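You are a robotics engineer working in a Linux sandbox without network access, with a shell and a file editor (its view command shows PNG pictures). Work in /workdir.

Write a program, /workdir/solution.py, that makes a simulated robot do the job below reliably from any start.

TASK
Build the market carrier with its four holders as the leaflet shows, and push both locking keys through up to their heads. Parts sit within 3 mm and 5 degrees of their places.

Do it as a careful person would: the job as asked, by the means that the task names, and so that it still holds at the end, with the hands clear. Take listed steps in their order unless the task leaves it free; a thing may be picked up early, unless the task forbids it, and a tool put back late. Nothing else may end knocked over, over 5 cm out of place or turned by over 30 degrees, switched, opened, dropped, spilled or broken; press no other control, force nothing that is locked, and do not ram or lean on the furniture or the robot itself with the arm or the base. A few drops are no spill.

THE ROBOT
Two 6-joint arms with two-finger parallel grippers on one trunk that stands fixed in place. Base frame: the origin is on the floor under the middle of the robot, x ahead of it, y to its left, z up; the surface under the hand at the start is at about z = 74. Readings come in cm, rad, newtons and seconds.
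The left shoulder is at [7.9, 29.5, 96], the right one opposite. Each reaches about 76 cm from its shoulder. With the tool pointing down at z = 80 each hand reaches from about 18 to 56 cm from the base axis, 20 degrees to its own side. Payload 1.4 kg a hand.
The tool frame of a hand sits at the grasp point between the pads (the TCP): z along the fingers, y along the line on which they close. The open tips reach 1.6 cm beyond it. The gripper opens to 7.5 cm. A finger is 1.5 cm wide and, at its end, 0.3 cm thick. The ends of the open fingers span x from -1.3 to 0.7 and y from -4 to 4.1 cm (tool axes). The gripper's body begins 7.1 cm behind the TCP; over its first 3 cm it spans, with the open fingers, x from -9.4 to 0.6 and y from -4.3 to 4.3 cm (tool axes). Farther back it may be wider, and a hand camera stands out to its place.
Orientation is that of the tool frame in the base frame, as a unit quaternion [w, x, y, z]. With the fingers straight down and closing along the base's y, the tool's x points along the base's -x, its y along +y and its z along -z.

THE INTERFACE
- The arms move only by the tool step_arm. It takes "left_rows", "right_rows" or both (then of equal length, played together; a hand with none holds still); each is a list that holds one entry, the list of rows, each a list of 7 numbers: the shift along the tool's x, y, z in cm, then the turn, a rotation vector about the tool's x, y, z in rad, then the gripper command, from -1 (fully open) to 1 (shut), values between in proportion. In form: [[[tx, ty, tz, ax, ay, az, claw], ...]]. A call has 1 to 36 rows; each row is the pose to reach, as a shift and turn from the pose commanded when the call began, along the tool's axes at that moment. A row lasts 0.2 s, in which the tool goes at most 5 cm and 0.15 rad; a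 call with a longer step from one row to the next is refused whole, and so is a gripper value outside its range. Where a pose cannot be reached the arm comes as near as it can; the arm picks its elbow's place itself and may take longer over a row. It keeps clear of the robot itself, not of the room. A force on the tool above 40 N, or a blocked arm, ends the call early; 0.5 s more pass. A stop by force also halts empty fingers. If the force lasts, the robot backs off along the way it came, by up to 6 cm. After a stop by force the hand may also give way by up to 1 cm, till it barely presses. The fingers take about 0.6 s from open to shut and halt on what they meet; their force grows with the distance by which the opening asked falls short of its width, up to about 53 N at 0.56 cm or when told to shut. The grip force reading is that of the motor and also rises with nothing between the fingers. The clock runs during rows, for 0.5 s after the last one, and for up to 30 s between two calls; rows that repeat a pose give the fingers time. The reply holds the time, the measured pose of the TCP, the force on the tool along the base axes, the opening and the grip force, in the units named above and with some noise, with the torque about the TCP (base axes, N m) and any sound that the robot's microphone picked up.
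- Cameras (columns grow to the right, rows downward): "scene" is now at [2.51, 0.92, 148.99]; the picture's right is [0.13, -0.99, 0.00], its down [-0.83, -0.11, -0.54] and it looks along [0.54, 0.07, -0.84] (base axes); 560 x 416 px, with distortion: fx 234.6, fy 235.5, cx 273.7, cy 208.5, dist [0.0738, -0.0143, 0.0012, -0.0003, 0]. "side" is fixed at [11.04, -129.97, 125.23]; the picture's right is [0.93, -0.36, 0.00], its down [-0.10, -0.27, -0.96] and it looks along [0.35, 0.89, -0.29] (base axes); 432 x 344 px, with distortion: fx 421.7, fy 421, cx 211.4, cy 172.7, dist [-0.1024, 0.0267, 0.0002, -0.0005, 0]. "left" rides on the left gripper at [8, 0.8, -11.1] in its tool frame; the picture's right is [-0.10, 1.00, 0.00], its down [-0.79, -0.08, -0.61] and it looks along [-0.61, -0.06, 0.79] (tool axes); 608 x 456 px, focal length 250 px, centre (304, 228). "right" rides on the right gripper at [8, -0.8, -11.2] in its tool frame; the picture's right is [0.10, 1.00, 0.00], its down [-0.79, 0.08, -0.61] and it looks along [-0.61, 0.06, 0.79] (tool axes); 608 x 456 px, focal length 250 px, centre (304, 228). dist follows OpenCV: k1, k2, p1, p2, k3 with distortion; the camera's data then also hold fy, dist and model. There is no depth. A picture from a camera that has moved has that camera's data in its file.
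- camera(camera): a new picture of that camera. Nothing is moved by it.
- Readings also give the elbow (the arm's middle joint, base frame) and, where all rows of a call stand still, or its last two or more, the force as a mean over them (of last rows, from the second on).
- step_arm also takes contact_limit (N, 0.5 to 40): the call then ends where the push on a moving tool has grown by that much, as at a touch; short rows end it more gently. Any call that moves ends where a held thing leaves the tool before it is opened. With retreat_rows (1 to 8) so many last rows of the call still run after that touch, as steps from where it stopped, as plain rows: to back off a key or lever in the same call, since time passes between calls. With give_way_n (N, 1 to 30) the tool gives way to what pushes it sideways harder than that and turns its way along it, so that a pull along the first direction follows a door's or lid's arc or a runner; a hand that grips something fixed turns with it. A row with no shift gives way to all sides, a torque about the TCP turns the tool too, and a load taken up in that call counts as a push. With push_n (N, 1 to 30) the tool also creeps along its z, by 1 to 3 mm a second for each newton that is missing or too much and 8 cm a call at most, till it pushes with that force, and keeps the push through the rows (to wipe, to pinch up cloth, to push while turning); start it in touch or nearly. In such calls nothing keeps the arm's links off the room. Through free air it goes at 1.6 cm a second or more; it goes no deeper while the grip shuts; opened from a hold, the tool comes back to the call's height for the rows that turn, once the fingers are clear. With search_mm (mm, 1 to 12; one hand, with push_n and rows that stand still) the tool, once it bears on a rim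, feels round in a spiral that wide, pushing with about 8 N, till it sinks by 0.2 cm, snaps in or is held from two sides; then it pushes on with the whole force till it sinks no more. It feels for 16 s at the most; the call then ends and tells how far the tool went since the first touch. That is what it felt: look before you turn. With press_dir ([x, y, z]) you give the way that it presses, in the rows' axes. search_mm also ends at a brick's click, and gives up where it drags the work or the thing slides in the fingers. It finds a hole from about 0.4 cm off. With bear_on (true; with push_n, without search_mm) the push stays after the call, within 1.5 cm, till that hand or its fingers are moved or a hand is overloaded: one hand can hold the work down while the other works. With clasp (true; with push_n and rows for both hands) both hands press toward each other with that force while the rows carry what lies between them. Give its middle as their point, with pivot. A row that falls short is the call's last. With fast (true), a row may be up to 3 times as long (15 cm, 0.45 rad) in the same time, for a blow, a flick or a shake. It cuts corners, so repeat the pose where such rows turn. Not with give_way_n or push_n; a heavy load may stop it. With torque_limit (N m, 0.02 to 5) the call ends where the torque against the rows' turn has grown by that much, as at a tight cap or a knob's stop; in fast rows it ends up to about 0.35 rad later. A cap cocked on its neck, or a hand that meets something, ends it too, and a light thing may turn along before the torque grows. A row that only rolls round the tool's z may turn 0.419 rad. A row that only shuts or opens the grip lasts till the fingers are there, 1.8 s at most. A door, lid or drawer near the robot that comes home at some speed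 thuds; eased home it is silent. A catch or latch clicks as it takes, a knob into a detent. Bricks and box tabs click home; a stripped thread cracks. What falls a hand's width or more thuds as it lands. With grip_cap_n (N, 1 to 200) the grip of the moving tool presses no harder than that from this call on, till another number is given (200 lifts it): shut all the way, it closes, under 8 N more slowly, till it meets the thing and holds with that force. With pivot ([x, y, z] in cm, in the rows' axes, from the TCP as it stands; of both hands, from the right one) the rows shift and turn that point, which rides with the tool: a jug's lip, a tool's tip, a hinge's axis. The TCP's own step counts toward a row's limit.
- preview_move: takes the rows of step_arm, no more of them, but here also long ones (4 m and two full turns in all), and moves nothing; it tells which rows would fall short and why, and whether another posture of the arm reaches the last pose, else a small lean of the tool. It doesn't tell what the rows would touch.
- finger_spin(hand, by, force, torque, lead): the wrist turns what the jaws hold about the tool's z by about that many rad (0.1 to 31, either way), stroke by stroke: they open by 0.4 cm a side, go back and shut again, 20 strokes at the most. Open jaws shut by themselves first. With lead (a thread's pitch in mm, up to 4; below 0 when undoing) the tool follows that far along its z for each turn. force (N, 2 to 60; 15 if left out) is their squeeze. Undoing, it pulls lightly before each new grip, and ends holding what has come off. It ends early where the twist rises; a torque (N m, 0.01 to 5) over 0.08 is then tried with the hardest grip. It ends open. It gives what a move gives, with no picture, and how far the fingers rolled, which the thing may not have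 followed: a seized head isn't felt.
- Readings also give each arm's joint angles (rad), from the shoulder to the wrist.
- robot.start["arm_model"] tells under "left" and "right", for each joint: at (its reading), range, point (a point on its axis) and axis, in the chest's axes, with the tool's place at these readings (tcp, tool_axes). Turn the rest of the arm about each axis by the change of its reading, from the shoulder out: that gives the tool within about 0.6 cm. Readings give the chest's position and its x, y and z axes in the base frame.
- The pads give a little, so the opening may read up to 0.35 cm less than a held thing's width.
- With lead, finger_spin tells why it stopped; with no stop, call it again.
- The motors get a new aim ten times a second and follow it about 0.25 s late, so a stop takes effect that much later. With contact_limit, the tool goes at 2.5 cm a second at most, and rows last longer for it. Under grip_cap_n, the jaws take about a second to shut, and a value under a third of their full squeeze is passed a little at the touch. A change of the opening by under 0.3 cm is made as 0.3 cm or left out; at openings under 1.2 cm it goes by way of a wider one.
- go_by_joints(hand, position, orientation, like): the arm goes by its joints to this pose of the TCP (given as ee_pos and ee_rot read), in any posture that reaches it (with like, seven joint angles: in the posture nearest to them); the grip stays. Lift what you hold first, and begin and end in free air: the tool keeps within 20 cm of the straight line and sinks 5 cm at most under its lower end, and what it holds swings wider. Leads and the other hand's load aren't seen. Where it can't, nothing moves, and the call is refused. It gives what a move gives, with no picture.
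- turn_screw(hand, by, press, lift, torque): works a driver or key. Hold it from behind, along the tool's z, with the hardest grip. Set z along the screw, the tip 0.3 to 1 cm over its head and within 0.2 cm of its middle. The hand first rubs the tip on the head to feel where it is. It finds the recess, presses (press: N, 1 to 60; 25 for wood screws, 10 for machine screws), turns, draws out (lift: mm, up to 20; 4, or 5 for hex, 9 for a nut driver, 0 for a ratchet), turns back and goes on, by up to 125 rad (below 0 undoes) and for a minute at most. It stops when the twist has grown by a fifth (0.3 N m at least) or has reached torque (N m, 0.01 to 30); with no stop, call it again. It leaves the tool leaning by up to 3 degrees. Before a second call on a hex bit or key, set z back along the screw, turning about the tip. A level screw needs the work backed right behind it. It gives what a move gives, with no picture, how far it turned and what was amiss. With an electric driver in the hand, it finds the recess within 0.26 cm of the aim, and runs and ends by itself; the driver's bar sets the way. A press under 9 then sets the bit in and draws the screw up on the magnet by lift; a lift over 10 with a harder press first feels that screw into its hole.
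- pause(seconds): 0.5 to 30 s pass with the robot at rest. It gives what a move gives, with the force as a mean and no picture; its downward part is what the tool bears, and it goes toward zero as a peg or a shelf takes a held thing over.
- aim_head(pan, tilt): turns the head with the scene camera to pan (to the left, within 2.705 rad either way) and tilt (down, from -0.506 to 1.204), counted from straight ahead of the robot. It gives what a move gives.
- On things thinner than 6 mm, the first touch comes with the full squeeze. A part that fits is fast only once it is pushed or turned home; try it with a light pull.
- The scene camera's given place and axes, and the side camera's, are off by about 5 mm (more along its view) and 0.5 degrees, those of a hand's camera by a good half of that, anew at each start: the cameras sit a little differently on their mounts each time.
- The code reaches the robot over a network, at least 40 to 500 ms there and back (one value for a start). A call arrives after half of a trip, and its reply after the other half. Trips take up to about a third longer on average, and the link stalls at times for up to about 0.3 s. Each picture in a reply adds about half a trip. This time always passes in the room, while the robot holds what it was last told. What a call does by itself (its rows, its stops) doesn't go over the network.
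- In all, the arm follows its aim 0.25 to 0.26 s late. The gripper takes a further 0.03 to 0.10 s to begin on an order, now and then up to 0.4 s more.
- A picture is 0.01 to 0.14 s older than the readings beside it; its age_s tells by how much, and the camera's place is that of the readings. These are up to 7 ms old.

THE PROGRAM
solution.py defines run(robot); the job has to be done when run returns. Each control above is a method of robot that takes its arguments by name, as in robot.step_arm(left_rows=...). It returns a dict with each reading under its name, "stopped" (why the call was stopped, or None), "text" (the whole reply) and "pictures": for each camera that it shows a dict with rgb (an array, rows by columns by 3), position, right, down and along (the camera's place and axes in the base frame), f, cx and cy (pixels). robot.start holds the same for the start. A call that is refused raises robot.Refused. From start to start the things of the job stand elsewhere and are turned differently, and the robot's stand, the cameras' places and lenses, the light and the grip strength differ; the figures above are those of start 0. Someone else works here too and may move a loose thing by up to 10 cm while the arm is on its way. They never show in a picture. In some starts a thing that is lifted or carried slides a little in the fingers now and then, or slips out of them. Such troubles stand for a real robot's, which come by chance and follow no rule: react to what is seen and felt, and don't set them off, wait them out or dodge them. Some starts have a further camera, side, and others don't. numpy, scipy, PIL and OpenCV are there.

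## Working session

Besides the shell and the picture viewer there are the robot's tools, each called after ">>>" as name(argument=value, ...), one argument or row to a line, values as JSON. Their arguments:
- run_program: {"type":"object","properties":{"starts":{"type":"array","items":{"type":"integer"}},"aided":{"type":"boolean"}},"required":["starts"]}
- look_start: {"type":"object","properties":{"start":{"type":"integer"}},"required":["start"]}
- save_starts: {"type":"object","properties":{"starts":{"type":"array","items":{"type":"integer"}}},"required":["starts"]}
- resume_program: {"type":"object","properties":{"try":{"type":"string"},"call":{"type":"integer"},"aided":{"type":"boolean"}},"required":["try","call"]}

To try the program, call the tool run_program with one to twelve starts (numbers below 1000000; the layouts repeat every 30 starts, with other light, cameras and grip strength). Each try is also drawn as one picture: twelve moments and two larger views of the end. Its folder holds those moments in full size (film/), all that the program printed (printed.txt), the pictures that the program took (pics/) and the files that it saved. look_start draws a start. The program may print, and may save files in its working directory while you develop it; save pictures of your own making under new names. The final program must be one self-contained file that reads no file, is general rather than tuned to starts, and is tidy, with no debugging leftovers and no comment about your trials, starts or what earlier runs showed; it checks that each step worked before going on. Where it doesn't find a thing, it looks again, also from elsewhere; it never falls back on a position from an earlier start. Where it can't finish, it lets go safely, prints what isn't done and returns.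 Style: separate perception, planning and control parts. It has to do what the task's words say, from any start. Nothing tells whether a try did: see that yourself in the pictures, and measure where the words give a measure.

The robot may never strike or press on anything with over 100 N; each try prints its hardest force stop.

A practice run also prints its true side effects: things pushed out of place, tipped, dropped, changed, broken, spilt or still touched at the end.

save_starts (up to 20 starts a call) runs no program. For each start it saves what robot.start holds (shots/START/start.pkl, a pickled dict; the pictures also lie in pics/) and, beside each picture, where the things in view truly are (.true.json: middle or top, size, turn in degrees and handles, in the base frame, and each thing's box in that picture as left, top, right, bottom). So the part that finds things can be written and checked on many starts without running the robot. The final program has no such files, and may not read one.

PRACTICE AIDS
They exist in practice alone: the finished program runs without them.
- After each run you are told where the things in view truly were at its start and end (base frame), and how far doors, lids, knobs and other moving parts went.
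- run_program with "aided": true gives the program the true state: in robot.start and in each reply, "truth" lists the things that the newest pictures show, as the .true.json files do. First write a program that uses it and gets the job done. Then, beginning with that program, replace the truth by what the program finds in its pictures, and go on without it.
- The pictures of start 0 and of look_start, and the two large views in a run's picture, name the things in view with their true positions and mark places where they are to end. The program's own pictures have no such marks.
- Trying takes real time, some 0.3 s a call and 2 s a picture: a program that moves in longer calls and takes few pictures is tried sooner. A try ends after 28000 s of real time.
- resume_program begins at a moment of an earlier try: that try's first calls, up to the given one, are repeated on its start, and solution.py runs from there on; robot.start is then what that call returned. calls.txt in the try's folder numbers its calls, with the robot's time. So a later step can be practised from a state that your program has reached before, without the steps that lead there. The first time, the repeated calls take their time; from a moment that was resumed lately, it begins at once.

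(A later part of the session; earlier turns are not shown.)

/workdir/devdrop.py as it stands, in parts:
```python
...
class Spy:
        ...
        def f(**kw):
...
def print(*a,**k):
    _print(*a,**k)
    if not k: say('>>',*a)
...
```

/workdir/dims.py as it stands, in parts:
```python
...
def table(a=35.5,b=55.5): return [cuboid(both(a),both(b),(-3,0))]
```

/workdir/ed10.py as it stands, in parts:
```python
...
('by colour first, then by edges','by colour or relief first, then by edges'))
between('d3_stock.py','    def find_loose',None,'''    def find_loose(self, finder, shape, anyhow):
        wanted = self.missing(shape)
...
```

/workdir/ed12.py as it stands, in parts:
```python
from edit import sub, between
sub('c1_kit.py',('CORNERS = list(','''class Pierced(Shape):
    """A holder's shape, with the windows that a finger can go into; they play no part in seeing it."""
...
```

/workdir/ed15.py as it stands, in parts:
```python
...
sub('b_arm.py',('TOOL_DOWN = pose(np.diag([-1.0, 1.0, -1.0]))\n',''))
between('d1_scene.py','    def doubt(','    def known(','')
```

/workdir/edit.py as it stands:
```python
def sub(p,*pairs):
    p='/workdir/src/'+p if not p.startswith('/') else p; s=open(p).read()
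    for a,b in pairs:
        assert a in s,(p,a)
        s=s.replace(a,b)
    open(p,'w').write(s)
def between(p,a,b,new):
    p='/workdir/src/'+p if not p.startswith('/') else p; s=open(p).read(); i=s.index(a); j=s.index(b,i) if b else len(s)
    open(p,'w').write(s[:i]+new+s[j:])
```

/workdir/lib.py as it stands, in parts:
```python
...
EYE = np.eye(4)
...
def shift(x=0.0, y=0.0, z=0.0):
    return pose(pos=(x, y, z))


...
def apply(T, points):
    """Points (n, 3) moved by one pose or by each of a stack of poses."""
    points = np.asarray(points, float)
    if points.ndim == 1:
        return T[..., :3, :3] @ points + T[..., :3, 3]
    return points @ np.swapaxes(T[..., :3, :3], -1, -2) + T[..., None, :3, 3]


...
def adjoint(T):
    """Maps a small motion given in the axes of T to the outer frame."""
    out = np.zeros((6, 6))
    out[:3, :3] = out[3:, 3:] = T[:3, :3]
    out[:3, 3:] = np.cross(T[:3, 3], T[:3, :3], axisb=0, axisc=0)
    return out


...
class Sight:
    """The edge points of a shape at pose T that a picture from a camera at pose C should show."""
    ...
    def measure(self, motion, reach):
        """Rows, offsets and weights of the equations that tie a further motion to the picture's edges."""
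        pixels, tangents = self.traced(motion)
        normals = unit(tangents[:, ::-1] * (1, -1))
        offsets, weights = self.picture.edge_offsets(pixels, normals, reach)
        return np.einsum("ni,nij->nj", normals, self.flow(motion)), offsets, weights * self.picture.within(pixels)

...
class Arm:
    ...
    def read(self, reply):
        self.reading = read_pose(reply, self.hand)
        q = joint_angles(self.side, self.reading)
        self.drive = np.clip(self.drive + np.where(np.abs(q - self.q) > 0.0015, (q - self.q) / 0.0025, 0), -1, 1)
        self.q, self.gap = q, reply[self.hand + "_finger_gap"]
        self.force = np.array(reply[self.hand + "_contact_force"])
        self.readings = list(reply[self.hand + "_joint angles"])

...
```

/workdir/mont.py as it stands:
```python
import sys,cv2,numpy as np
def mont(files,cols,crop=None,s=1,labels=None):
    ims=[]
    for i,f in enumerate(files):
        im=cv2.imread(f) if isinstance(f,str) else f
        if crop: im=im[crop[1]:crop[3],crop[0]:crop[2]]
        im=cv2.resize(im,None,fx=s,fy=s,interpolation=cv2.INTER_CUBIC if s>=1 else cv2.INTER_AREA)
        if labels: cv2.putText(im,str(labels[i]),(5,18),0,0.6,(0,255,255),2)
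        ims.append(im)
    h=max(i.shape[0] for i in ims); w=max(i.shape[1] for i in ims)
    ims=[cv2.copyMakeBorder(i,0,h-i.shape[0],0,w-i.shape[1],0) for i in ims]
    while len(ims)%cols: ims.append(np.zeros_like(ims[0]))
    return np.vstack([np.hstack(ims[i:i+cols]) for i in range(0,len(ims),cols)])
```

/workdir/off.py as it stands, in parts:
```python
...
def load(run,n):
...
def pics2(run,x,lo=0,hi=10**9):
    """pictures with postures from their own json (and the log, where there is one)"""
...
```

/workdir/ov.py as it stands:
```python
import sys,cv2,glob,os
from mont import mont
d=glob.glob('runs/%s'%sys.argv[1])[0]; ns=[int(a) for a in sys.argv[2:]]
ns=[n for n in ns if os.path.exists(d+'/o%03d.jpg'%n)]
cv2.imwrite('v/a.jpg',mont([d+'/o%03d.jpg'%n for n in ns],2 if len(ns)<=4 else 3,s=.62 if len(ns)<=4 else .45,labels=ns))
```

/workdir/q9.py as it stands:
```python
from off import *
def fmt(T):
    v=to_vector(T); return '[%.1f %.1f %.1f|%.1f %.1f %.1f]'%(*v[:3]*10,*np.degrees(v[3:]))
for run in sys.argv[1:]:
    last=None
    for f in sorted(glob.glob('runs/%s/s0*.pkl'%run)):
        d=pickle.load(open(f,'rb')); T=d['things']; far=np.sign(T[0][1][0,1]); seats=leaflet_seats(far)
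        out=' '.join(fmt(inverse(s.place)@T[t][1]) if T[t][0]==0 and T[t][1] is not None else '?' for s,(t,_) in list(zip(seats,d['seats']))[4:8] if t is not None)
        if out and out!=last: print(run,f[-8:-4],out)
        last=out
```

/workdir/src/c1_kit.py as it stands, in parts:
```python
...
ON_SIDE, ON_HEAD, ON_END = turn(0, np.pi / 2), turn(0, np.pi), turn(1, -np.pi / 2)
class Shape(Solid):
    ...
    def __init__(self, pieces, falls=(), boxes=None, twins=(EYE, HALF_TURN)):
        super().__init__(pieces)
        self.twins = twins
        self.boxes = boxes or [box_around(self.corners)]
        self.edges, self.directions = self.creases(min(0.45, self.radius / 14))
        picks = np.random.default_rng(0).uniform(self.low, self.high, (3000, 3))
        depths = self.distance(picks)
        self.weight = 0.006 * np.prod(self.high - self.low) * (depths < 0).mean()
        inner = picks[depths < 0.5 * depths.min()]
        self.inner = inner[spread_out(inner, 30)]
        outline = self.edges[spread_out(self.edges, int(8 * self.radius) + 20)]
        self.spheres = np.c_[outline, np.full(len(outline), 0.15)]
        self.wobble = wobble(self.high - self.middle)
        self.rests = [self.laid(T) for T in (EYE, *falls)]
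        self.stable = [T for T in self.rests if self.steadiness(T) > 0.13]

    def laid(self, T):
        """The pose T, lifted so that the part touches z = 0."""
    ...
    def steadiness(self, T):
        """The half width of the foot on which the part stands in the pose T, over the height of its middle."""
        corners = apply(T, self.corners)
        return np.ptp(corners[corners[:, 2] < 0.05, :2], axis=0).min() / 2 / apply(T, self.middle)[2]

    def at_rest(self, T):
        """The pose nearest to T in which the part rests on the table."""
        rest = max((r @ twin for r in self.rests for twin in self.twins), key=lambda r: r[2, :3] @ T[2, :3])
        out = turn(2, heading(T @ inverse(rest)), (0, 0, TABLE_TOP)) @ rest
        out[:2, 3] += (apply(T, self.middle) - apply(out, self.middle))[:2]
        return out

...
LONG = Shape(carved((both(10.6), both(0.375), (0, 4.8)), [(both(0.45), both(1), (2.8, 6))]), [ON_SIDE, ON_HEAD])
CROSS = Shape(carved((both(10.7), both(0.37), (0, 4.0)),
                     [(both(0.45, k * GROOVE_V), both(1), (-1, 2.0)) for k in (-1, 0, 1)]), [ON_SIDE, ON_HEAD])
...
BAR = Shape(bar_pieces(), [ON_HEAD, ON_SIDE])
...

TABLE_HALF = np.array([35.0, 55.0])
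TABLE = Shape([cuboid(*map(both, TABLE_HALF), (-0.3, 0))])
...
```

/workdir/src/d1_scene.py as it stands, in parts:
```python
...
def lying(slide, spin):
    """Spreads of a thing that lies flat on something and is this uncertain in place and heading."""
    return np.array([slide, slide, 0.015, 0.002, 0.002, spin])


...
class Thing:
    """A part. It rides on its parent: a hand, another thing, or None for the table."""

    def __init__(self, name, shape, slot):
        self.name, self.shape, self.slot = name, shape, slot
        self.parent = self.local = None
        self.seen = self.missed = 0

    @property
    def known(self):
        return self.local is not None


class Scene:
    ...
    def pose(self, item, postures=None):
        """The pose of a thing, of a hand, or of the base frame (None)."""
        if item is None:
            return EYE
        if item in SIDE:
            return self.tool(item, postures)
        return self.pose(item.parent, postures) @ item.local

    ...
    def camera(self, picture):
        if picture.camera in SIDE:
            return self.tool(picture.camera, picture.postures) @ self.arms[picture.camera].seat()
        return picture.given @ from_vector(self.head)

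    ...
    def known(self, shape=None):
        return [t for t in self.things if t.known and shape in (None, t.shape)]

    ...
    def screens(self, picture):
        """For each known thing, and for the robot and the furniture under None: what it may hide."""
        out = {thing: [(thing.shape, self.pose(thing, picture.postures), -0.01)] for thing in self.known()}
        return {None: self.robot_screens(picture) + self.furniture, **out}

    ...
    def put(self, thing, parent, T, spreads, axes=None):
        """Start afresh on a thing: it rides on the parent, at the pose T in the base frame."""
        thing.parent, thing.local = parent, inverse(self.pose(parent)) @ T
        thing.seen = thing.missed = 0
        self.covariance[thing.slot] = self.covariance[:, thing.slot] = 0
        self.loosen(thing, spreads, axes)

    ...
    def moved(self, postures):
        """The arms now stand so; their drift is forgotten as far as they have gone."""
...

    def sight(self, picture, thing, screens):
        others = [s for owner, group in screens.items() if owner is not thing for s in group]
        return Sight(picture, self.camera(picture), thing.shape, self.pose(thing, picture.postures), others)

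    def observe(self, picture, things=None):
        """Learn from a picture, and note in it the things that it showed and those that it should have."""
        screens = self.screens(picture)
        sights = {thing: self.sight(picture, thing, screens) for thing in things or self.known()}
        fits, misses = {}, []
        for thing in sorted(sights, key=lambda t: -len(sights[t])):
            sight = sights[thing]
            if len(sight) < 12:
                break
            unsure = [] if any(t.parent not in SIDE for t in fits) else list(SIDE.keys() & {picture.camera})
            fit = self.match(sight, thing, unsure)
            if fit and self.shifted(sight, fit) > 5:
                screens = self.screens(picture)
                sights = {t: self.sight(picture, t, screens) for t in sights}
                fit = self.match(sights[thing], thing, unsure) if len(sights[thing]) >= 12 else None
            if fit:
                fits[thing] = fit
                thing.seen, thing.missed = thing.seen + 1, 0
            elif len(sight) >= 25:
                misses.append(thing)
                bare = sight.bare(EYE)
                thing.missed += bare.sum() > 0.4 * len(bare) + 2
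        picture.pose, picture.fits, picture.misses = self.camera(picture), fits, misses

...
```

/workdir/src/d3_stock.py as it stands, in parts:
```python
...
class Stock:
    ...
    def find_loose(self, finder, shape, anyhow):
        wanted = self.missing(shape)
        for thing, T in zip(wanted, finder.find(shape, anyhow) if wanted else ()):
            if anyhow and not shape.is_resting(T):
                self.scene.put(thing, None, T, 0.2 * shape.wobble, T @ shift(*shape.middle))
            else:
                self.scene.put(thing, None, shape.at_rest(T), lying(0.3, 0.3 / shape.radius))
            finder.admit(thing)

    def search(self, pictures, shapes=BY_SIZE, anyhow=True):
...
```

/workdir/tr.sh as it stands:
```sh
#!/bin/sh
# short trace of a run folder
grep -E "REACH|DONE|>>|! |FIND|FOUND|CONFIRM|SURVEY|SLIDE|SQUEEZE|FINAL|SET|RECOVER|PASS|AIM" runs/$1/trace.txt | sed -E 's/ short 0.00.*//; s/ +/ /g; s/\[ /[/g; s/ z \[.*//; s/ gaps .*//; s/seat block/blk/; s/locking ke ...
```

```bash
cd /workdir && cat > ed23.py <<'E'
from edit import sub, between
sub('c1_kit.py',
('''        self.stable = [T for T in self.rests if self.steadiness(T) > 0.13]
''','''        self.stable = [T for T in self.rests if self.steadiness(T) > 0.13]
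        self.overturn = shift(*self.middle) @ ON_HEAD @ shift(*-self.middle)
'''),
('''TABLE_HALF = ''','''# Parts that look the same upside down, but for a notch or a slot.
TWO_FACED = LONG, CROSS, BAR

TABLE_HALF = '''))
sub('d1_scene.py',
('''    """A part. It rides on its parent: a hand, another thing, or None for the table."""
''','''    """A part. It rides on its parent: a hand, another thing, or None for the table.

    Surety is the evidence that it is not the other way up.
    """
'''),
('''        self.seen = self.missed = 0

    @property''','''        self.seen = self.missed = 0
        self.surety = np.inf

    @property'''),
('''    def sight(self, picture, thing, screens):
        others = [s for owner, group in screens.items() if owner is not thing for s in group]
        return Sight(picture, self.camera(picture), thing.shape, self.pose(thing, picture.postures), others)
''','''    def sight(self, picture, thing, screens, motion=EYE):
        others = [s for owner, group in screens.items() if owner is not thing for s in group]
        return Sight(picture, self.camera(picture), thing.shape, self.pose(thing, picture.postures) @ motion, others)

    def weigh(self, picture, thing, screens):
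        """Let the few edges that tell which way up a thing is have their say, and turn it over if they speak against it."""
        overturn = thing.shape.overturn
        for sign, motion in ((1, EYE), (-1, overturn)):
            sight = self.sight(picture, thing, screens, motion)
            telling = cKDTree(apply(overturn, thing.shape.edges)).query(sight.points)[0] > 0.35
            if telling.any():
                _, offsets, clear = sight.measure(EYE, 1.5)
                thing.surety += sign * (clear * np.exp(-0.5 * offsets ** 2) - 0.3)[telling].sum()
        if thing.surety < 0:
            thing.local, thing.surety = thing.local @ overturn, -thing.surety
            self.covariance[thing.slot] = adjoint(overturn) @ self.covariance[thing.slot]
            self.covariance[:, thing.slot] = self.covariance[:, thing.slot] @ adjoint(overturn).T
'''),
('''                thing.seen, thing.missed = thing.seen + 1, 0
''','''                thing.seen, thing.missed = thing.seen + 1, 0
                if thing.surety < 30:
                    self.weigh(picture, thing, screens)
'''))
sub('d3_stock.py',
('''                self.scene.put(thing, None, shape.at_rest(T), lying(0.3, 0.3 / shape.radius))
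''','''                self.scene.put(thing, None, shape.at_rest(T), lying(0.3, 0.3 / shape.radius))
            thing.surety = 0.0 if anyhow and shape in TWO_FACED else np.inf
'''))
E
python3 ed23.py && cat > q10.py <<'E'
# evidence on the way up, for each FOUND two-faced thing
from off import *
import re
for run in sys.argv[1:]:
    txt=open('runs/%s/trace.txt'%run).read()
    snaps=sorted(int(f[-8:-4]) for f in glob.glob('runs/%s/s[01]*.pkl'%run))
    for m in re.finditer(r'FIND #(\d+) (long divider|cross divider|handle bar).*?FOUND \[ *(\S+) +(\S+) +([^\] ]+)',txt,re.S):
        n=int(m[1]); pos=np.array([float(m[k]) for k in(3,4,5)]); sn=[s for s in snaps if s>n]
        if not sn: continue
        x=load(run,sn[0]); sc=x.scene; th=min((t for t in sc.known() if t.name==m[2]),key=lambda t:np.linalg.norm(sc.pose(t)[:3,3]-pos))
        out=[]
        for p in pics2(run,x,n,sn[0]+10):
            sc.moved(p.postures); th.surety=np.inf; sc.observe(p)
            if th in p.fits:
                th.surety=1000; sc.weigh(p,th,sc.screens(p)); out.append('%s%.1f'%(p.camera[0],th.surety-1000))
        print(run,n,m[2][:5],pos,' '.join(out))
E
python3 q10.py 032_start30 032_start31 032_start32 032_start33 > a.txt & python3 q10.py 032_start34 032_start35 032_start36 032_start39 > b.txt; wait; cat a.txt b.txt
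```

```text
032_start30 58 handl [39.7 -9.1 75.6] s-0.4 r5.1 r5.4 r6.0 r6.0 r4.2 r5.1 r6.0 r6.0 s-0.3 s-0.5 r6.6 s-0.6 s-0.6 r3.0 r4.8
032_start30 412 long  [ 57.4 -23.   74.3] s-0.3 r7.7 r6.3 r8.9 r6.7 r9.0 r4.6 r7.4 r7.7 s0.7 s0.3 r3.3 r7.9
032_start30 522 long  [ 53.6 -24.8  76.8] s1.1 r5.4 r7.7 r6.6 r7.0 r6.8 r9.2 r9.9 r6.2 s2.5 s2.6 r7.9 s2.5 r5.7 s0.0
032_start30 655 long  [ 52.8 -17.6  78.6] s0.4 r5.3 r8.2 r5.3 r8.0 r7.8 r8.7 r8.8 r9.0 s-0.0 s0.4 s-0.0 s-0.2 s0.1 s0.6 s0.1 s0.4
032_start31 89 handl [35.7  3.3 74. ] s1.9 l7.8 l12.5 l9.6 l12.9 l8.3 l14.1 l11.0 l8.3 s1.8 s1.8 l11.7 s1.8 l18.3 s0.0
032_start31 128 handl [42.   1.5 75.8] s2.0 l7.5 l9.7 l13.2 l9.5 l8.7 l12.4 l13.0 l11.0 s1.9 s1.8 l14.4 s1.8 l15.0 s1.3
032_start31 471 long  [ 47.5 -11.3  76.2] r7.7 r7.4 r8.3 r6.5 r8.1 r8.6 r7.6 r6.8 s2.9 s2.9 r12.7 s2.9 r13.0 s0.7
032_start31 506 long  [ 47.8 -14.4  77.5] s-2.7 r-3.7 r-5.4 r-2.8 r-1.4 r-5.3 r-8.9 r-5.5 r-2.2 s-2.7 s-2.8 r0.0 s-2.6 r-1.7 s-2.8
032_start31 613 long  [ 47.9 -14.3  76.8] s2.5 r6.4 r6.3 r6.7 r7.9 r6.2 r7.5 r7.4 r5.5 s2.9 s3.1 l9.9 l12.7
032_start31 758 cross [ 46.1 -23.4  76.3] s0.3 r1.3 r4.3 r5.2 r4.8 r1.1 r4.9 r1.0 r6.8 s0.3 s0.3 r0.4 s0.3 r2.3 s0.2
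032_start32 485 long  [44.5 -5.1 76.3] s3.4 r5.4 r7.2 r5.2 r5.3 r7.1 r8.2 r8.7 r5.2 s3.4 s3.4 l7.1 l6.6
032_start32 588 long  [ 41.6 -10.8  74.5] s2.9 r5.3 r6.6 r5.5 r5.9 r7.7 r7.5 r9.4 r6.9 s3.1 s3.2 l7.3 s0.0 l4.9
032_start32 622 long  [ 42.  -10.9  74.4] r5.9 r7.5 r6.3 r6.6 r7.2 r7.7 r6.9 r5.9 s1.6 r7.7 s1.6 r6.1 s1.6
032_start32 661 long  [ 40.8 -15.5  76.8] s5.3 r5.5 r6.1 r8.5 r6.3 r7.3 r8.1 r8.7 r8.0 s4.7 s4.8 r9.4 s4.7 r9.0 s4.7
032_start33 167 handl [42.5 -4.3 75.8] s2.1 r9.6 r12.3 r10.8 r10.1 r9.9 r10.5 r13.8 r11.5 s2.4 s2.3 r9.4 s2.2 r14.8 s1.3
032_start33 489 long  [ 57.3 -27.8  76.3] s1.9 r2.6 r6.4 r2.0 r6.6 r2.0 r7.3 r2.6 r7.4 s2.3 s1.9 r1.2 s1.9 r-0.9 s0.9
032_start33 606 long  [ 54.1 -21.8  80.9] s0.0 r-3.2 r-1.4 r-2.6 r-6.7 r-1.1 r-0.8 r-2.2 r-5.9 s0.0 s0.0 r-0.8 s0.0 r-1.5 s0.0
032_start33 709 long  [ 50.7 -25.4  76.7] s3.9 r7.1 r5.1 r8.1 r6.5 r6.9 r9.3 r8.7 r10.2 s4.2 s4.4 r12.5 s3.8 r12.3 s3.5
032_start33 810 long  [49.3  0.5 79. ] s1.3 s1.3 l7.5 l6.2 l6.4 l8.3 l7.5 l7.4 l6.8 l9.1 s2.2 s2.2 s2.2 s2.2 s2.0
032_start34 58 handl [46.2 -2.5 76.2] s2.7 r8.5 r7.3 r11.1 r10.7 r10.4 r7.0 r14.3 r13.3 s3.4 s3.4 r6.3 s3.2 r10.6 s1.8
032_start34 471 long  [ 54.7 -15.1  76.4] s3.3 r7.7 r10.4 r7.9 r8.5 r7.2 r9.1 r6.7 r8.7 s3.0 s2.9 r7.2 s3.1 r7.2 s0.0
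032_start34 609 cross [ 53.2 -10.   75.7] s0.0 r1.6 r5.6 r-2.3 r2.4 r0.9 r3.2 r-1.0 r5.2 s-0.7 s-0.6 r-0.9 s-0.6 r-0.6
032_start35 334 long  [ 48.5 -15.   74.3] s0.5 r8.5 r7.7 r8.1 r7.8 r8.6 r6.6 r8.8 r7.3 s0.8 s1.1 r6.5 s0.9 r9.7 s0.0
032_start35 369 long  [ 48.5 -14.6  74.2] s0.0 r9.7 r7.1 r6.5 r8.9 r8.2 r8.0 r8.5 r9.2 s2.3 r4.0 s1.3 r11.9 s2.2
032_start35 403 long  [ 41.8 -14.   74.1] s0.3 r5.1 r5.3 r4.3 r8.3 r6.5 r2.9 r7.0 r6.6 s-0.2 r3.0 r-0.6
032_start35 1029 handl [28.8  2.6 74. ] s3.6 l9.7 l10.8 l11.6 l6.5 l6.8 l13.0 l11.6 l9.9 s3.6 s3.7 l14.9 s2.7 l4.0 s2.4 s2.4 l9.3
032_start36 374 long  [ 48.2 -12.8  76.1] s2.7 r6.3 r9.3 r8.3 r7.1 r7.7 r9.8 r7.5 r8.0 s2.4 s2.4 l8.9 l10.9
032_start36 477 long  [ 46.  -13.4  76.6] s3.9 r5.4 r3.9 r7.5 r6.2 r7.3 r7.5 r9.3 r2.6 s4.4 s4.4 s4.1 s4.1 s4.2 s4.4 s4.4 s4.2
032_start39 57 handl [41.4  3.3 76.1] s3.2 l11.1 l8.9 l10.4 l10.7 l12.9 l14.2 l10.8 l11.6 s3.2 s3.2 r1.2 s3.2 r8.1 s2.5
032_start39 397 cross [ 51.7 -19.7  76.4] s0.0 r3.2 r6.7 r0.7 r6.8 r1.4 r4.3 r2.9 r4.7 s0.0 s0.0 r4.5 s0.0 r1.1
```

```bash
cd /workdir && for r in 028_start22 028_start23; do ./tr.sh $r 150 | grep -B3 -A5 askew; done; python3 q9.py 028_start22 028_start23 | cut -c1-200; sed -n '/REACH #541/,/REACH #603/p' runs/032_start30/trace.txt | cut -c1-110 | sed -E 's/ +/ /g' | tail -32
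```

```text
#222 blk [38.2 35.7 76.8] left c2.95 w4.4 [0. 0. 2.1] SET [25.9 27.4 74. ] up1
#248 blk [25.8 27.7 76.9] left c1.17 w4.4 [0. 0. 2.1] ok1
#282 long [48.5 -17.9 79.1] right c2.32 w0.8 [1.6 0. 3.7] ok1
>> Mishap: a long stands askew
RECOVER #318
#321 long [55. -1.3 79.1] right c1.98 w0.8 [-1.6 0. 3.7] ok1
#361 long [45.2 -22. 79.3] right c0.72 w0.8 [-1.6 0. 3.7] ok1
#396 long [48.4 -26.3 79.3] right c0.67 w0.8 [1.6 0. 3.7] ok1
#432 cross [44. -30.4 78.5] right c1.02 w0.7 [2.6 0. 3. ] ok1
#199 blk [29.8 23.7 77. ] left c1.76 w5.3 [0. 0. 2.4] ok1
#235 blk [36.9 21.8 77. ] left c1.76 w5.3 [0. 0. 2.4] ok1
#272 long [52.8 -18.6 79. ] right c4.15 w0.8 [1.6 0. 3.7] ok1
>> Mishap: a long stands askew
RECOVER #311
#314 long [55.3 -2.3 79. ] right c2.44 w0.8 [-1.6 0. 3.7] ok1
#349 long [49.6 -22.7 79.2] right c0.72 w0.8 [-1.6 0. 3.7] ok1
#387 long [52.6 -27. 79.2] right c0.66 w0.8 [1.6 0. 3.7]
 AIM #389 left [35. 30. 116.] ok1
028_start22 0318 [-0.5 -1.8 0.3|-10.8 -0.1 -0.0]
028_start22 0361 [0.3 0.5 0.1|0.1 -0.1 -0.0]
028_start22 0396 [0.2 0.1 -0.1|-0.2 -0.2 -0.0] [-0.2 0.2 0.1|0.4 -0.2 -0.0]
028_start22 0432 [0.2 -0.1 -0.2|-0.4 -0.1 -0.0] [-0.5 -0.1 -0.1|0.3 -0.1 -0.0] [-0.2 -0.0 0.0|-0.0 -0.0 -0.0]
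028_start22 0468 [0.3 -0.2 -0.1|-0.5 -0.1 -0.0] [-0.5 -0.3 -0.1|0.1 -0.1 -0.0] [-0.5 -0.4 0.1|-0.3 -0.0 -0.1] [-0.5 -0.3 0.3|0.1 -0.5 -0.3]
028_start22 0503 [0.2 -0.3 -0.1|-0.6 -0.1 -0.1] [-0.4 -0.3 -0.0|0.0 -0.1 -0.0] [-0.4 -0.3 0.1|-0.3 0.0 -0.1] [-0.4 -0.4 0.2|0.1 -0.5 -0.4]
028_start22 0538 [0.2 -0.4 -0.1|-0.6 -0.1 -0.1] [-0.4 -0.4 -0.1|-0.1 -0.0 -0.0] [-0.3 -0.5 0.1|-0.4 0.0 -0.1] [-0.4 -0.4 0.2|-0.2 -0.2 -0.4]
028_start22 0577 [0.2 -0.4 -0.1|-0.6 -0.1 -0.1] [-0.4 -0.4 -0.0|-0.1 -0.0 -0.0] [-0.2 -0.5 0.1|-0.4 0.0 -0.1] [-0.5 -0.5 0.3|-0.2 -0.2 -0.4]
028_start22 0611 [0.2 -0.3 -0.1|-0.6 -0.1 -0.1] [-0.4 -0.4 -0.0|-0.1 -0.0 -0.0] [-0.2 -0.5 0.1|-0.5 0.0 -0.1] [-0.6 -0.4 0.2|-0.2 -0.2 -0.4]
028_start22 0655 [0.2 -0.3 -0.1|-0.6 -0.1 -0.1] [-0.4 -0.4 -0.0|-0.1 -0.0 -0.0] [-0.1 -0.5 0.1|-0.5 -0.0 -0.1] [-0.6 -0.4 0.3|-0.2 -0.2 -0.4]
028_start22 0695 [-0.2 -1.1 0.0|0.0 -0.6 -0.1] [-0.4 -0.4 -0.0|-0.1 -0.1 -0.0] [-0.1 -0.5 0.1|-0.5 -0.0 -0.1] [-0.6 -0.4 0.2|-0.2 -0.2 -0.4]
028_start22 0735 [-0.2 -1.2 0.0|0.0 -0.6 -0.1] [-0.4 -0.4 -0.0|-0.1 -0.1 -0.0] [-0.0 -0.6 0.1|-0.6 -0.0 -0.1] [-0.6 -0.4 0.2|-0.1 -0.2 -0.4]
028_start22 0771 [-0.2 -1.2 -0.0|0.0 -0.6 -0.1] [-0.4 -0.5 -0.1|-0.1 -0.1 -0.0] [0.0 -0.6 0.0|-0.6 -0.1 -0.1] [-0.6 -0.4 0.2|-0.0 -0.2 -0.4]
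028_start22 0789 [-0.2 -1.2 -0.0|0.0 -0.6 -0.1] [-0.4 -0.5 -0.1|-0.1 -0.1 -0.0] [0.0 -0.6 0.0|-0.6 -0.1 -0.1] [-0.6 -0.4 0.2|-0.0 -0.1 -0.4]
028_start22 0818 [-0.2 -1.2 -0.0|0.0 -0.6 -0.1] [-0.4 -0.5 -0.1|-0.1 -0.1 -0.0] [0.1 -0.6 0.0|-0.6 -0.1 -0.1] [-0.6 -0.4 0.2|-0.0 -0.1 -0.4]
028_start22 0855 [-0.4 -1.1 -0.0|-0.2 -0.4 -0.1] [-0.3 -0.4 -0.1|-0.1 -0.1 -0.0] [0.1 -0.6 0.0|-0.7 -0.1 -0.1] [-0.6 -0.4 0.2|0.0 -0.1 -0.4]
028_start22 0874 [-0.4 -1.1 -0.0|-0.2 -0.4 -0.1] [-0.3 -0.4 -0.1|-0.1 -0.1 -0.0] [0.1 -0.6 0.0|-0.7 -0.1 -0.1] [-0.5 -0.4 0.2|0.0 -0.1 -0.4]
028_start22 0912 [-0.1 -1.4 -0.7|-0.3 -0.2 -0.2] [-0.3 -0.4 -0.1|-0.1 -0.1 -0.0] [0.1 -0.6 0.0|-0.7 -0.1 -0.1] [-0.6 -0.3 0.2|0.1 -0.1 -0.4]
028_start22 0923 [-0.1 -1.4 -0.7|-0.3 -0.2 -0.2] [-0.3 -0.4 -0.1|-0.1 -0.1 -0.0] [0.1 -0.6 0.0|-0.7 -0.1 -0.1] [-0.5 -0.3 0.2|0.1 -0.1 -0.4]
028_start23 0311 [0.6 0.1 0.1|-8.6 -0.2 -0.0]
028_start23 0349 [-0.4 -0.0 -0.0|0.6 -0.2 0.1]
028_start23 0387 [-0.5 -0.4 -0.2|0.2 -0.1 0.0] [-0.2 -0.2 -0.1|-0.6 -0.1 -0.0]
028_start23 0429 [-0.5 -0.6 -0.2|0.0 -0.1 -0.0] [-0.2 -0.3 -0.1|-0.7 -0.1 0.0] [-0.1 -0.1 0.0|-0.0 -0.1 0.1]
028_start23 0465 [-0.5 -0.7 -0.2|-0.1 -0.1 -0.0] [-0.3 -0.2 -0.0|-0.6 -0.0 -0.0] [-0.2 -0.2 -0.0|-0.1 -0.0 -0.1] [-0.1 0.1 0.2|-0.1 0.0 -0.0]
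028_start23 0501 [-0.5 -0.7 -0.2|-0.1 -0.1 -0.0] [-0.2 -0.3 -0.0|-0.6 0.0 -0.0] [-0.2 -0.2 -0.0|-0.1 0.0 -0.1] [0.1 -0.0 0.1|-0.3 -0.0 -0.1]
028_start23 0538 [-0.5 -0.8 -0.2|-0.1 -0.1 -0.0] [-0.2 -0.3 -0.0|-0.6 -0.0 -0.0] [-0.2 -0.2 -0.1|-0.1 0.0 -0.1] [0.1 -0.1 0.2|-0.5 0.0 -0.1]
028_start23 0575 [-0.5 -0.8 -0.2|-0.1 -0.1 -0.0] [-0.3 -0.3 -0.0|-0.6 -0.0 0.0] [-0.2 -0.2 -0.1|-0.1 0.0 -0.1] [0.1 -0.1 0.2|-0.5 0.0 -0.1]
028_start23 0614 [-0.5 -0.8 -0.2|-0.1 -0.1 -0.0] [-0.3 -0.3 -0.0|-0.6 -0.0 0.0] [-0.2 -0.2 -0.1|-0.0 0.0 -0.1] [0.0 -0.1 0.2|-0.5 -0.0 -0.1]
028_start23 0649 [-0.5 -0.8 -0.2|-0.1 -0.1 -0.0] [-0.3 -0.3 -0.0|-0.6 -0.0 0.0] [-0.3 -0.2 -0.1|-0.1 0.0 -0.0] [0.1 -0.0 0.2|-0.5 -0.0 -0.1]
028_start23 0693 [-0.5 -0.8 -0.2|-0.1 -0.1 -0.0] [-0.3 -0.3 -0.0|-0.6 -0.0 -0.0] [-0.3 -0.1 -0.1|-0.0 0.0 -0.1] [0.0 -0.0 0.2|-0.5 -0.0 -0.1]
028_start23 0745 [-0.5 -0.8 -0.2|-0.1 -0.1 -0.0] [-0.3 -0.3 -0.0|-0.6 -0.0 -0.0] [-0.2 -0.1 -0.1|-0.0 0.0 -0.1] [0.1 -0.0 0.2|-0.5 -0.0 -0.1]
028_start23 0782 [-0.5 -0.8 -0.2|-0.1 -0.1 -0.0] [-0.3 -0.3 -0.0|-0.6 -0.0 -0.0] [-0.1 -0.2 -0.1|-0.1 0.0 -0.1] [0.1 0.0 0.2|-0.5 -0.0 -0.1]
028_start23 0829 [-0.5 -0.8 -0.2|-0.1 -0.1 -0.0] [-0.3 -0.3 -0.0|-0.6 -0.0 -0.0] [-0.1 -0.2 -0.1|-0.1 0.0 -0.1] [0.0 0.0 0.1|-0.5 -0.0 -0.1]
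028_start23 0880 [-0.5 -0.8 -0.3|-0.1 -0.1 -0.0] [-0.3 -0.3 -0.1|-0.6 -0.0 -0.0] [-0.1 -0.2 -0.2|-0.1 -0.0 -0.1] [0.1 1.4 0.8|1.4 0.2 -0.3]
028_start23 0898 [-0.5 -0.8 -0.3|-0.1 -0.1 -0.0] [-0.3 -0.3 -0.1|-0.6 -0.0 -0.0] [-0.1 -0.2 -0.2|-0.1 -0.0 -0.1] [0.0 1.5 0.6|1.4 0.2 -0.3]
028_start23 0912 [-0.5 -0.8 -0.3|-0.1 -0.1 -0.0] [-0.3 -0.3 -0.1|-0.6 -0.0 -0.0] [-0.0 -0.2 -0.2|-0.1 -0.0 -0.1] [-0.1 1.5 0.2|1.4 0.3 -0.3]
028_start23 0953 [-0.5 -0.8 -0.3|-0.1 -0.1 -0.0] [-0.3 -0.3 -0.1|-0.6 -0.0 -0.0] [-0.0 -0.2 -0.2|-0.1 0.0 -0.1] [-0.1 1.5 0.5|1.4 0.4 -0.3]
 o228r 77/97 fl 23/25 #557
 o229s 26/32 fl 49/58 #558
 o230r 86/100 fl - #560
 o231s 33/38 fl 26/32 #561
 o232r 85/97 fl - #563
 o233l 30/40 fl - #564
 o234r 84/97 fl - #566
 o235l 60/91 fl - #567
 o236l 53/62 fl - #573
 o237r 82/103 fl - #574
 held [-1.1 0.2 -1.3|1.7 -0.1 0.4] gap 0.66
 INSERT [ 0. -0. 1.] z [-0. -0.3 -1. ]
 o238l 46/57 fl 248/271 #577 [3.1 -11.5 113.6|-11.9 6.4 -7.0] 
 o239s 28/33 fl 71/85 #578 [3.1 -11.6 113.3|-11.9 6.2 -7.0] 
 o240l 51/58 fl 227/236 #580 [2.7 -0.9 48.5|-0.1 0.3 0.3] 
 o241s 33/37 fl 76/93 #581 [2.9 -0.9 47.9|-0.1 -0.1 0.3] 
 o242l 52/59 fl 229/237 #583 [2.8 -1.1 48.2|-0.1 0.2 0.4] 
 o243r 95/124 fl 236/254 #584 [2.5 -1.2 47.2|-0.1 -0.4 0.5] 
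 try 1
 o244l 49/58 fl 211/225 #586 [2.3 -3.1 20.9|-11.9 -3.6 -0.5] 
 o245r 118/145 fl 228/244 #587 [1.9 -3.3 20.9|-12.1 -3.4 -0.5] 
 start #592 [3.2 -3.2 20.4|-12.1 -3.6 -0.2] 
 o246l 33/44 fl 177/190 #594 [-0.1 -0.6 0.0|-0.2 -0.3 0.0] 
 o247r 92/104 fl 193/210 #595 [-0.4 -0.6 0.0|-0.3 -0.1 0.1] 
 worked True #595 [-0.4 -0.6 0.0|-0.3 -0.1 0.1] F[-5. 1. 5.]
 o248l 79/82 fl 232/250 #599 [-0.0 0.1 -0.0|-0.3 0.1 -0.0] 
 o249r 102/120 fl 188/207 #600 [-0.2 0.0 -0.1|-0.3 -0.0 -0.1] 
 DONE long divider tries 1 short 0.00
>> Mishap: a long divider stands askew
RECOVER #600
 o250s 13/16 fl 79/96 #603
REACH #603 t1175 long divider [57.2 -8.9 79. ] right c2.18 w0.8 [-1.6 0. 3.7] z [ 0.1 0.7 -0.7]
```

```bash
cd /workdir && ./tr.sh 032_start32 170 | sed -n '/#56[0-9] long/,$p' | head -50; ls runs/032_start32/o*.jpg | tail -1; grep -n "CONFIRM?" -A5 runs/032_start32/trace.txt | tail -6 | cut -c1-60
```

```text
#568 long [35.4 -17.5 79.3] right c0.77 w0.8 [-1.6 0. 3.7]
>> Mishap: DROP long [41. -11. 87.]
RECOVER #587
FIND #588 long [40.5 -10.8 76.6]
 AIM #598 right [42. -25. 97.]
 CONFIRM? long [41.7 -8.5 75.1] up [0.01 -0.97 0.24]
 CONFIRMED True [41.9, -8.3, 75.0] -3.0 76 [73.9, 76.1]
 FOUND [41.6 -10.8 74.5] up0.3
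SLIDE shove [4.5 -0.2 0. ]
#609 long [29.9 -6.5 77.1] left c0.48 w0.0 [-11.7 -1.3 3.6]
FIND #622 long [41.6 -10.7 74.5]
 CONFIRM? long [42.2 -8.5 74.4] up [0. 1. 0.]
 CONFIRMED True [42.4, -8.3, 74.4] -3.0 90 [74.0, 74.7]
 FOUND [42. -10.9 74.4] up0.0
#640 long [35.4 -21.7 79.3] right c0.80 w0.8 [-1.6 0. 3.7]
 ! 659 None {'heard': 'thud'}
>> Mishap: DROP long [41. -15. 90.]
RECOVER #660
FIND #661 long [40.9 -15.1 76.4]
 CONFIRM? long [41.6 -17.7 76.8] up [-0. -1. 0.03]
 CONFIRMED True [41.8, -17.6, 76.8] 19.0 90 [76.4, 77.1]
 FOUND [40.8 -15.5 76.8] up0.0
#681 long [47.9 -15.5 78.2] right c4.14 w4.8 [-7. -0.6 2.4]
 PASS [40.7 -11.4 96.7] w0.8 c6.9 [1.6 0. 3.7] ok1
>> Mishap: no way to take the long
RECOVER #736
>> Mishap: no way to take the long
RECOVER #739
>> Mishap: no way to take the long
RECOVER #740
>> Mishap: no way to take the long
RECOVER #741
>> Mishap: no way to take the long
RECOVER #742
>> Mishap: no way to take the long
RECOVER #743
>> Mishap: no way to take the long
RECOVER #744
>> Mishap: no way to take the long
RECOVER #745
>> Mishap: no way to take the long
>> Not finished: no way to take the long. Still to be fitted: long divider, cross divider, holder, holder, holder, holder, upright, upright, handle bar, key, locking key,
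>> calls 746 t 1436.0

runs/032_start32/o314.jpg
420:  CONFIRM? long divider [ 41.6 -17.7  76.8] up [-0.   -1
421-    o282r 99/109 fl 118/139 #673
422-    o283r 101/122 fl 154/245 #675
423-    o284r 97/121 fl 239/289 #677
424-    o285r 118/149 fl 106/127 #679
425-  CONFIRMED True [41.8, -17.6, 76.8] 19.0 90 [76.4, 77.1
```

```bash
cd /workdir && python3 ov.py 032_start32 282 283 284 314; cat q1.py q4.py; python3 q1.py 032_start32 740 LONG 2>&1 | tail -12
```

```text
from off import *
x=load(sys.argv[1],int(sys.argv[2])); SH=globals()[sys.argv[3]]
th=[t for t in x.loose(SH) if t.parent is not x.stock.rack][0]; T=x.scene.pose(th); print(T,th.parent)
G=grasps(SH); P=x.planner; out=[]
for hand in SIDE:
  for k,tw in enumerate(SH.twins[:1]):
    tools=T@tw@G.poses; m=x.scene.arms[hand]; q=m.solve(tools); mg=limit_margin(q)
    for i in np.flatnonzero(mg>0):
        sp=P.space(hand,opening(G.widths[i],1.5),[th],PARKED); L=m.links(q[i:i+1])
        hg,bg=sp.hand_gaps(L[3])[0],sp.body_gaps(L)[0]
        out.append((-min(hg,bg),'%s %s w%.1f z %s y %s m%.2f hand%.1f body%.1f'%(hand,apply(G.poses[i],PAD_MIDDLE).round(1),G.widths[i],tools[i,:3,2].round(1),tools[i,:3,1].round(1),mg[i],hg,bg)))
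for _,s in sorted(out)[:14]: print(s)

from off import *
import time
x=load(sys.argv[1],int(sys.argv[2])); SH=globals()[sys.argv[3]]
th=[t for t in x.loose(SH) if t.parent is not x.stock.rack][int(sys.argv[4]) if sys.argv[4:] else 0]; T=x.scene.pose(th); P=x.planner
t0=time.time(); print('can take',P.can_take(th),apply(T,SH.middle).round(1))
S=[s for hand in SIDE for s in P.shoves(hand,th)]; print(len(S),time.time()-t0)
with P.supposing([],x.loose()):
    print('now %.1f'%P.hindrance(th,T)); R=[[P.hindrance(th,e) for e in ends] for _,_,ends in S]
for i in np.argsort([sum(r)+s[0].cost for r,s in zip(R,S)])[:6]:
    h,way,ends=S[i]; print(h.hand,h.tool(T)[:3,3].round(1),way.round(1),np.round(R[i],1),'c%.1f'%h.cost,apply(ends[0],SH.middle).round(1))
print(time.time()-t0)
right [3.  0.  2.4] w4.8 z [ 0.  0. -1.] y [0.1 1.  0. ] m0.78 hand-1.0 body4.0
right [7.  0.6 2.4] w4.8 z [ 0.  0. -1.] y [0.1 1.  0. ] m0.86 hand-1.0 body4.0
left [7.  0.6 2.4] w4.8 z [ 0.  0. -1.] y [0.1 1.  0. ] m0.52 hand-1.0 body4.0
right [3.  0.6 2.4] w4.8 z [ 0.  0. -1.] y [0.1 1.  0. ] m0.77 hand-1.1 body4.0
left [7.  1.  2.4] w4.8 z [ 0.7 -0.  -0.7] y [0.1 1.  0. ] m0.90 hand-1.1 body0.6
right [7.  1.  2.4] w4.8 z [ 0.7 -0.  -0.7] y [0.1 1.  0. ] m0.64 hand-1.1 body0.6
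left [3.  1.  2.4] w4.8 z [ 0.7 -0.  -0.7] y [0.1 1.  0. ] m0.94 hand-1.1 body4.0
right [3.  1.  2.4] w4.8 z [ 0.7 -0.  -0.7] y [0.1 1.  0. ] m0.75 hand-1.1 body4.0
right [-3.   0.6  2.4] w4.8 z [ 0.  0. -1.] y [0.1 1.  0. ] m0.58 hand-1.1 body4.0
left [7.  0.9 2.4] w4.8 z [ 0.5 -0.  -0.9] y [0.1 1.  0. ] m1.14 hand-1.1 body1.7
right [7.  0.9 2.4] w4.8 z [ 0.5 -0.  -0.9] y [0.1 1.  0. ] m0.83 hand-1.1 body1.7
left [3.  0.9 2.4] w4.8 z [ 0.5 -0.  -0.9] y [0.1 1.  0. ] m1.05 hand-1.1 body4.0
```

View /workdir/v/a.jpg

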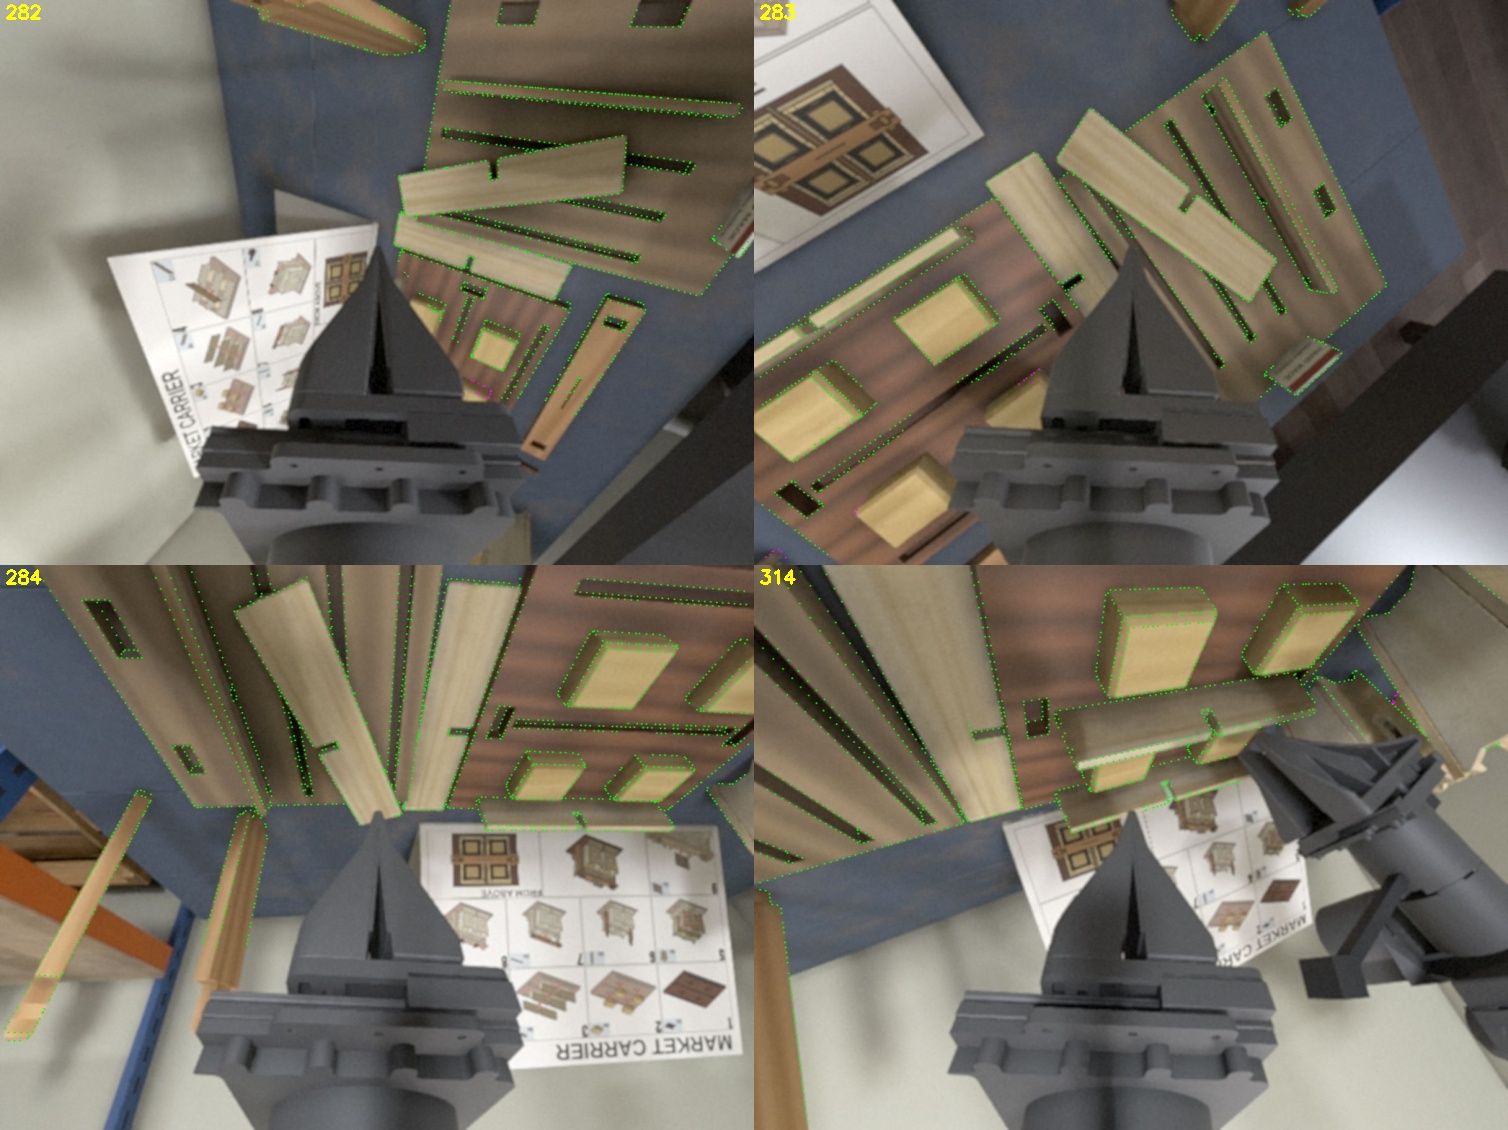

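```bash
cd /workdir && python3 q4.py 032_start32 740 LONG; sed -n 80,175p src/b_arm.py | grep -n -A28 "^FINGER_OUTLINE\|^PAD_MIDDLE" | head -60
```

```text
can take False [42.2 -8.5 74.4]
67 3.932187795639038
now 7.8
right [53.3 -7.9 76. ] [-2.4 -0.7  0. ] [7.8 7.7] c0.8 [40.3 -8.6 74.4]
right [53.3 -7.9 76. ] [-4.5  0.2  0. ] [7.7 7.7] c1.0 [38.2 -8.7 74.4]
right [53.6 -8.9 76. ] [-4.5  0.2  0. ] [7.7 7.7] c1.0 [38.2 -8.3 74.4]
right [53.2 -8.5 75.9] [-4.5  0.2  0. ] [7.7 7.7] c1.1 [38.2 -8.6 74.4]
right [53.5 -9.6 76. ] [-4.5  0.2  0. ] [7.7 7.7] c1.1 [38.2 -8.2 74.4]
right [53.2 -8.5 75.9] [-2.4 -0.7  0. ] [7.8 7.7] c1.0 [40.3 -8.6 74.4]
9.077494382858276
60:PAD_MIDDLE = np.array([-0.25, 0.0, 0.8])
61-
62-# A finger's outline: at each z of the tool, the x of its back edge and its thickness.
63:FINGER_OUTLINE = np.array([(1.42, -0.9, 0.36), (1.0, -1.1, 0.42), (0.5, -1.35, 0.5),
64-                           (-0.1, -1.7, 0.66), (-0.9, -2.2, 0.9), (-1.9, -2.8, 1.3),
65-                           (-3.1, -3.8, 1.8), (-4.5, -5.6, 2.3), (-6.1, -8.9, 2.6)])
66-
67-
68-def finger_spheres():
69-    """Spheres (x, y, z, radius) that fill the +y finger, with its pad at y = 0."""
70-    out = []
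71-    for z, back, thick in FINGER_OUTLINE:
72-        radius = thick / 2
73-        first, last = 0.65 - radius, back + radius - 0.1
74-        for x in np.linspace(first, last, int((first - last) / max(1.3 * radius, 0.4)) + 2):
75-            out.append((x, radius, z, radius))
76-    return np.array(out)
77-
78-
79-FINGER = finger_spheres()
80-PALM = np.array([(x, y, -8.3, 1.7) for x in (-0.9, -3.2, -5.6, -7.9) for y in (-3.2, -1.1, 1.1, 3.2)]
81-                + [(-4.4, 0, z, 3.3) for z in (-11.5, -14, -16.5)]
82-                + [(-7.3, y, -10.6, 1.7) for y in (-1.5, 1.5)]
83-                + [(x, 0, -12.0, 1.0) for x in (0, 1.6, 3.2, 4.8, 6.4)]
84-                + [(8.9, 0, -12.2, 2.4)])
85-LIMB_SPHERES = [np.array([(0, 0, z, 4.6) for z in (12, 17, 22)] + [(0, 0, 26.4, 5.6)]),
86-                np.array([(-6, 0, z, 3.7) for z in (2, 6, 10, 14, 18, 21)] + [(-6, 0, 24.5, 4.8)]),
87-                np.array([(0, 0, 7.4, 3.7), (-6.5, 0, 7.4, 4.2), (-4, 0, 3, 4.0)])]
88-
89-
90-def hand_spheres(gap):
91-    """Spheres of the hand in the tool frame, the fingers first."""
```

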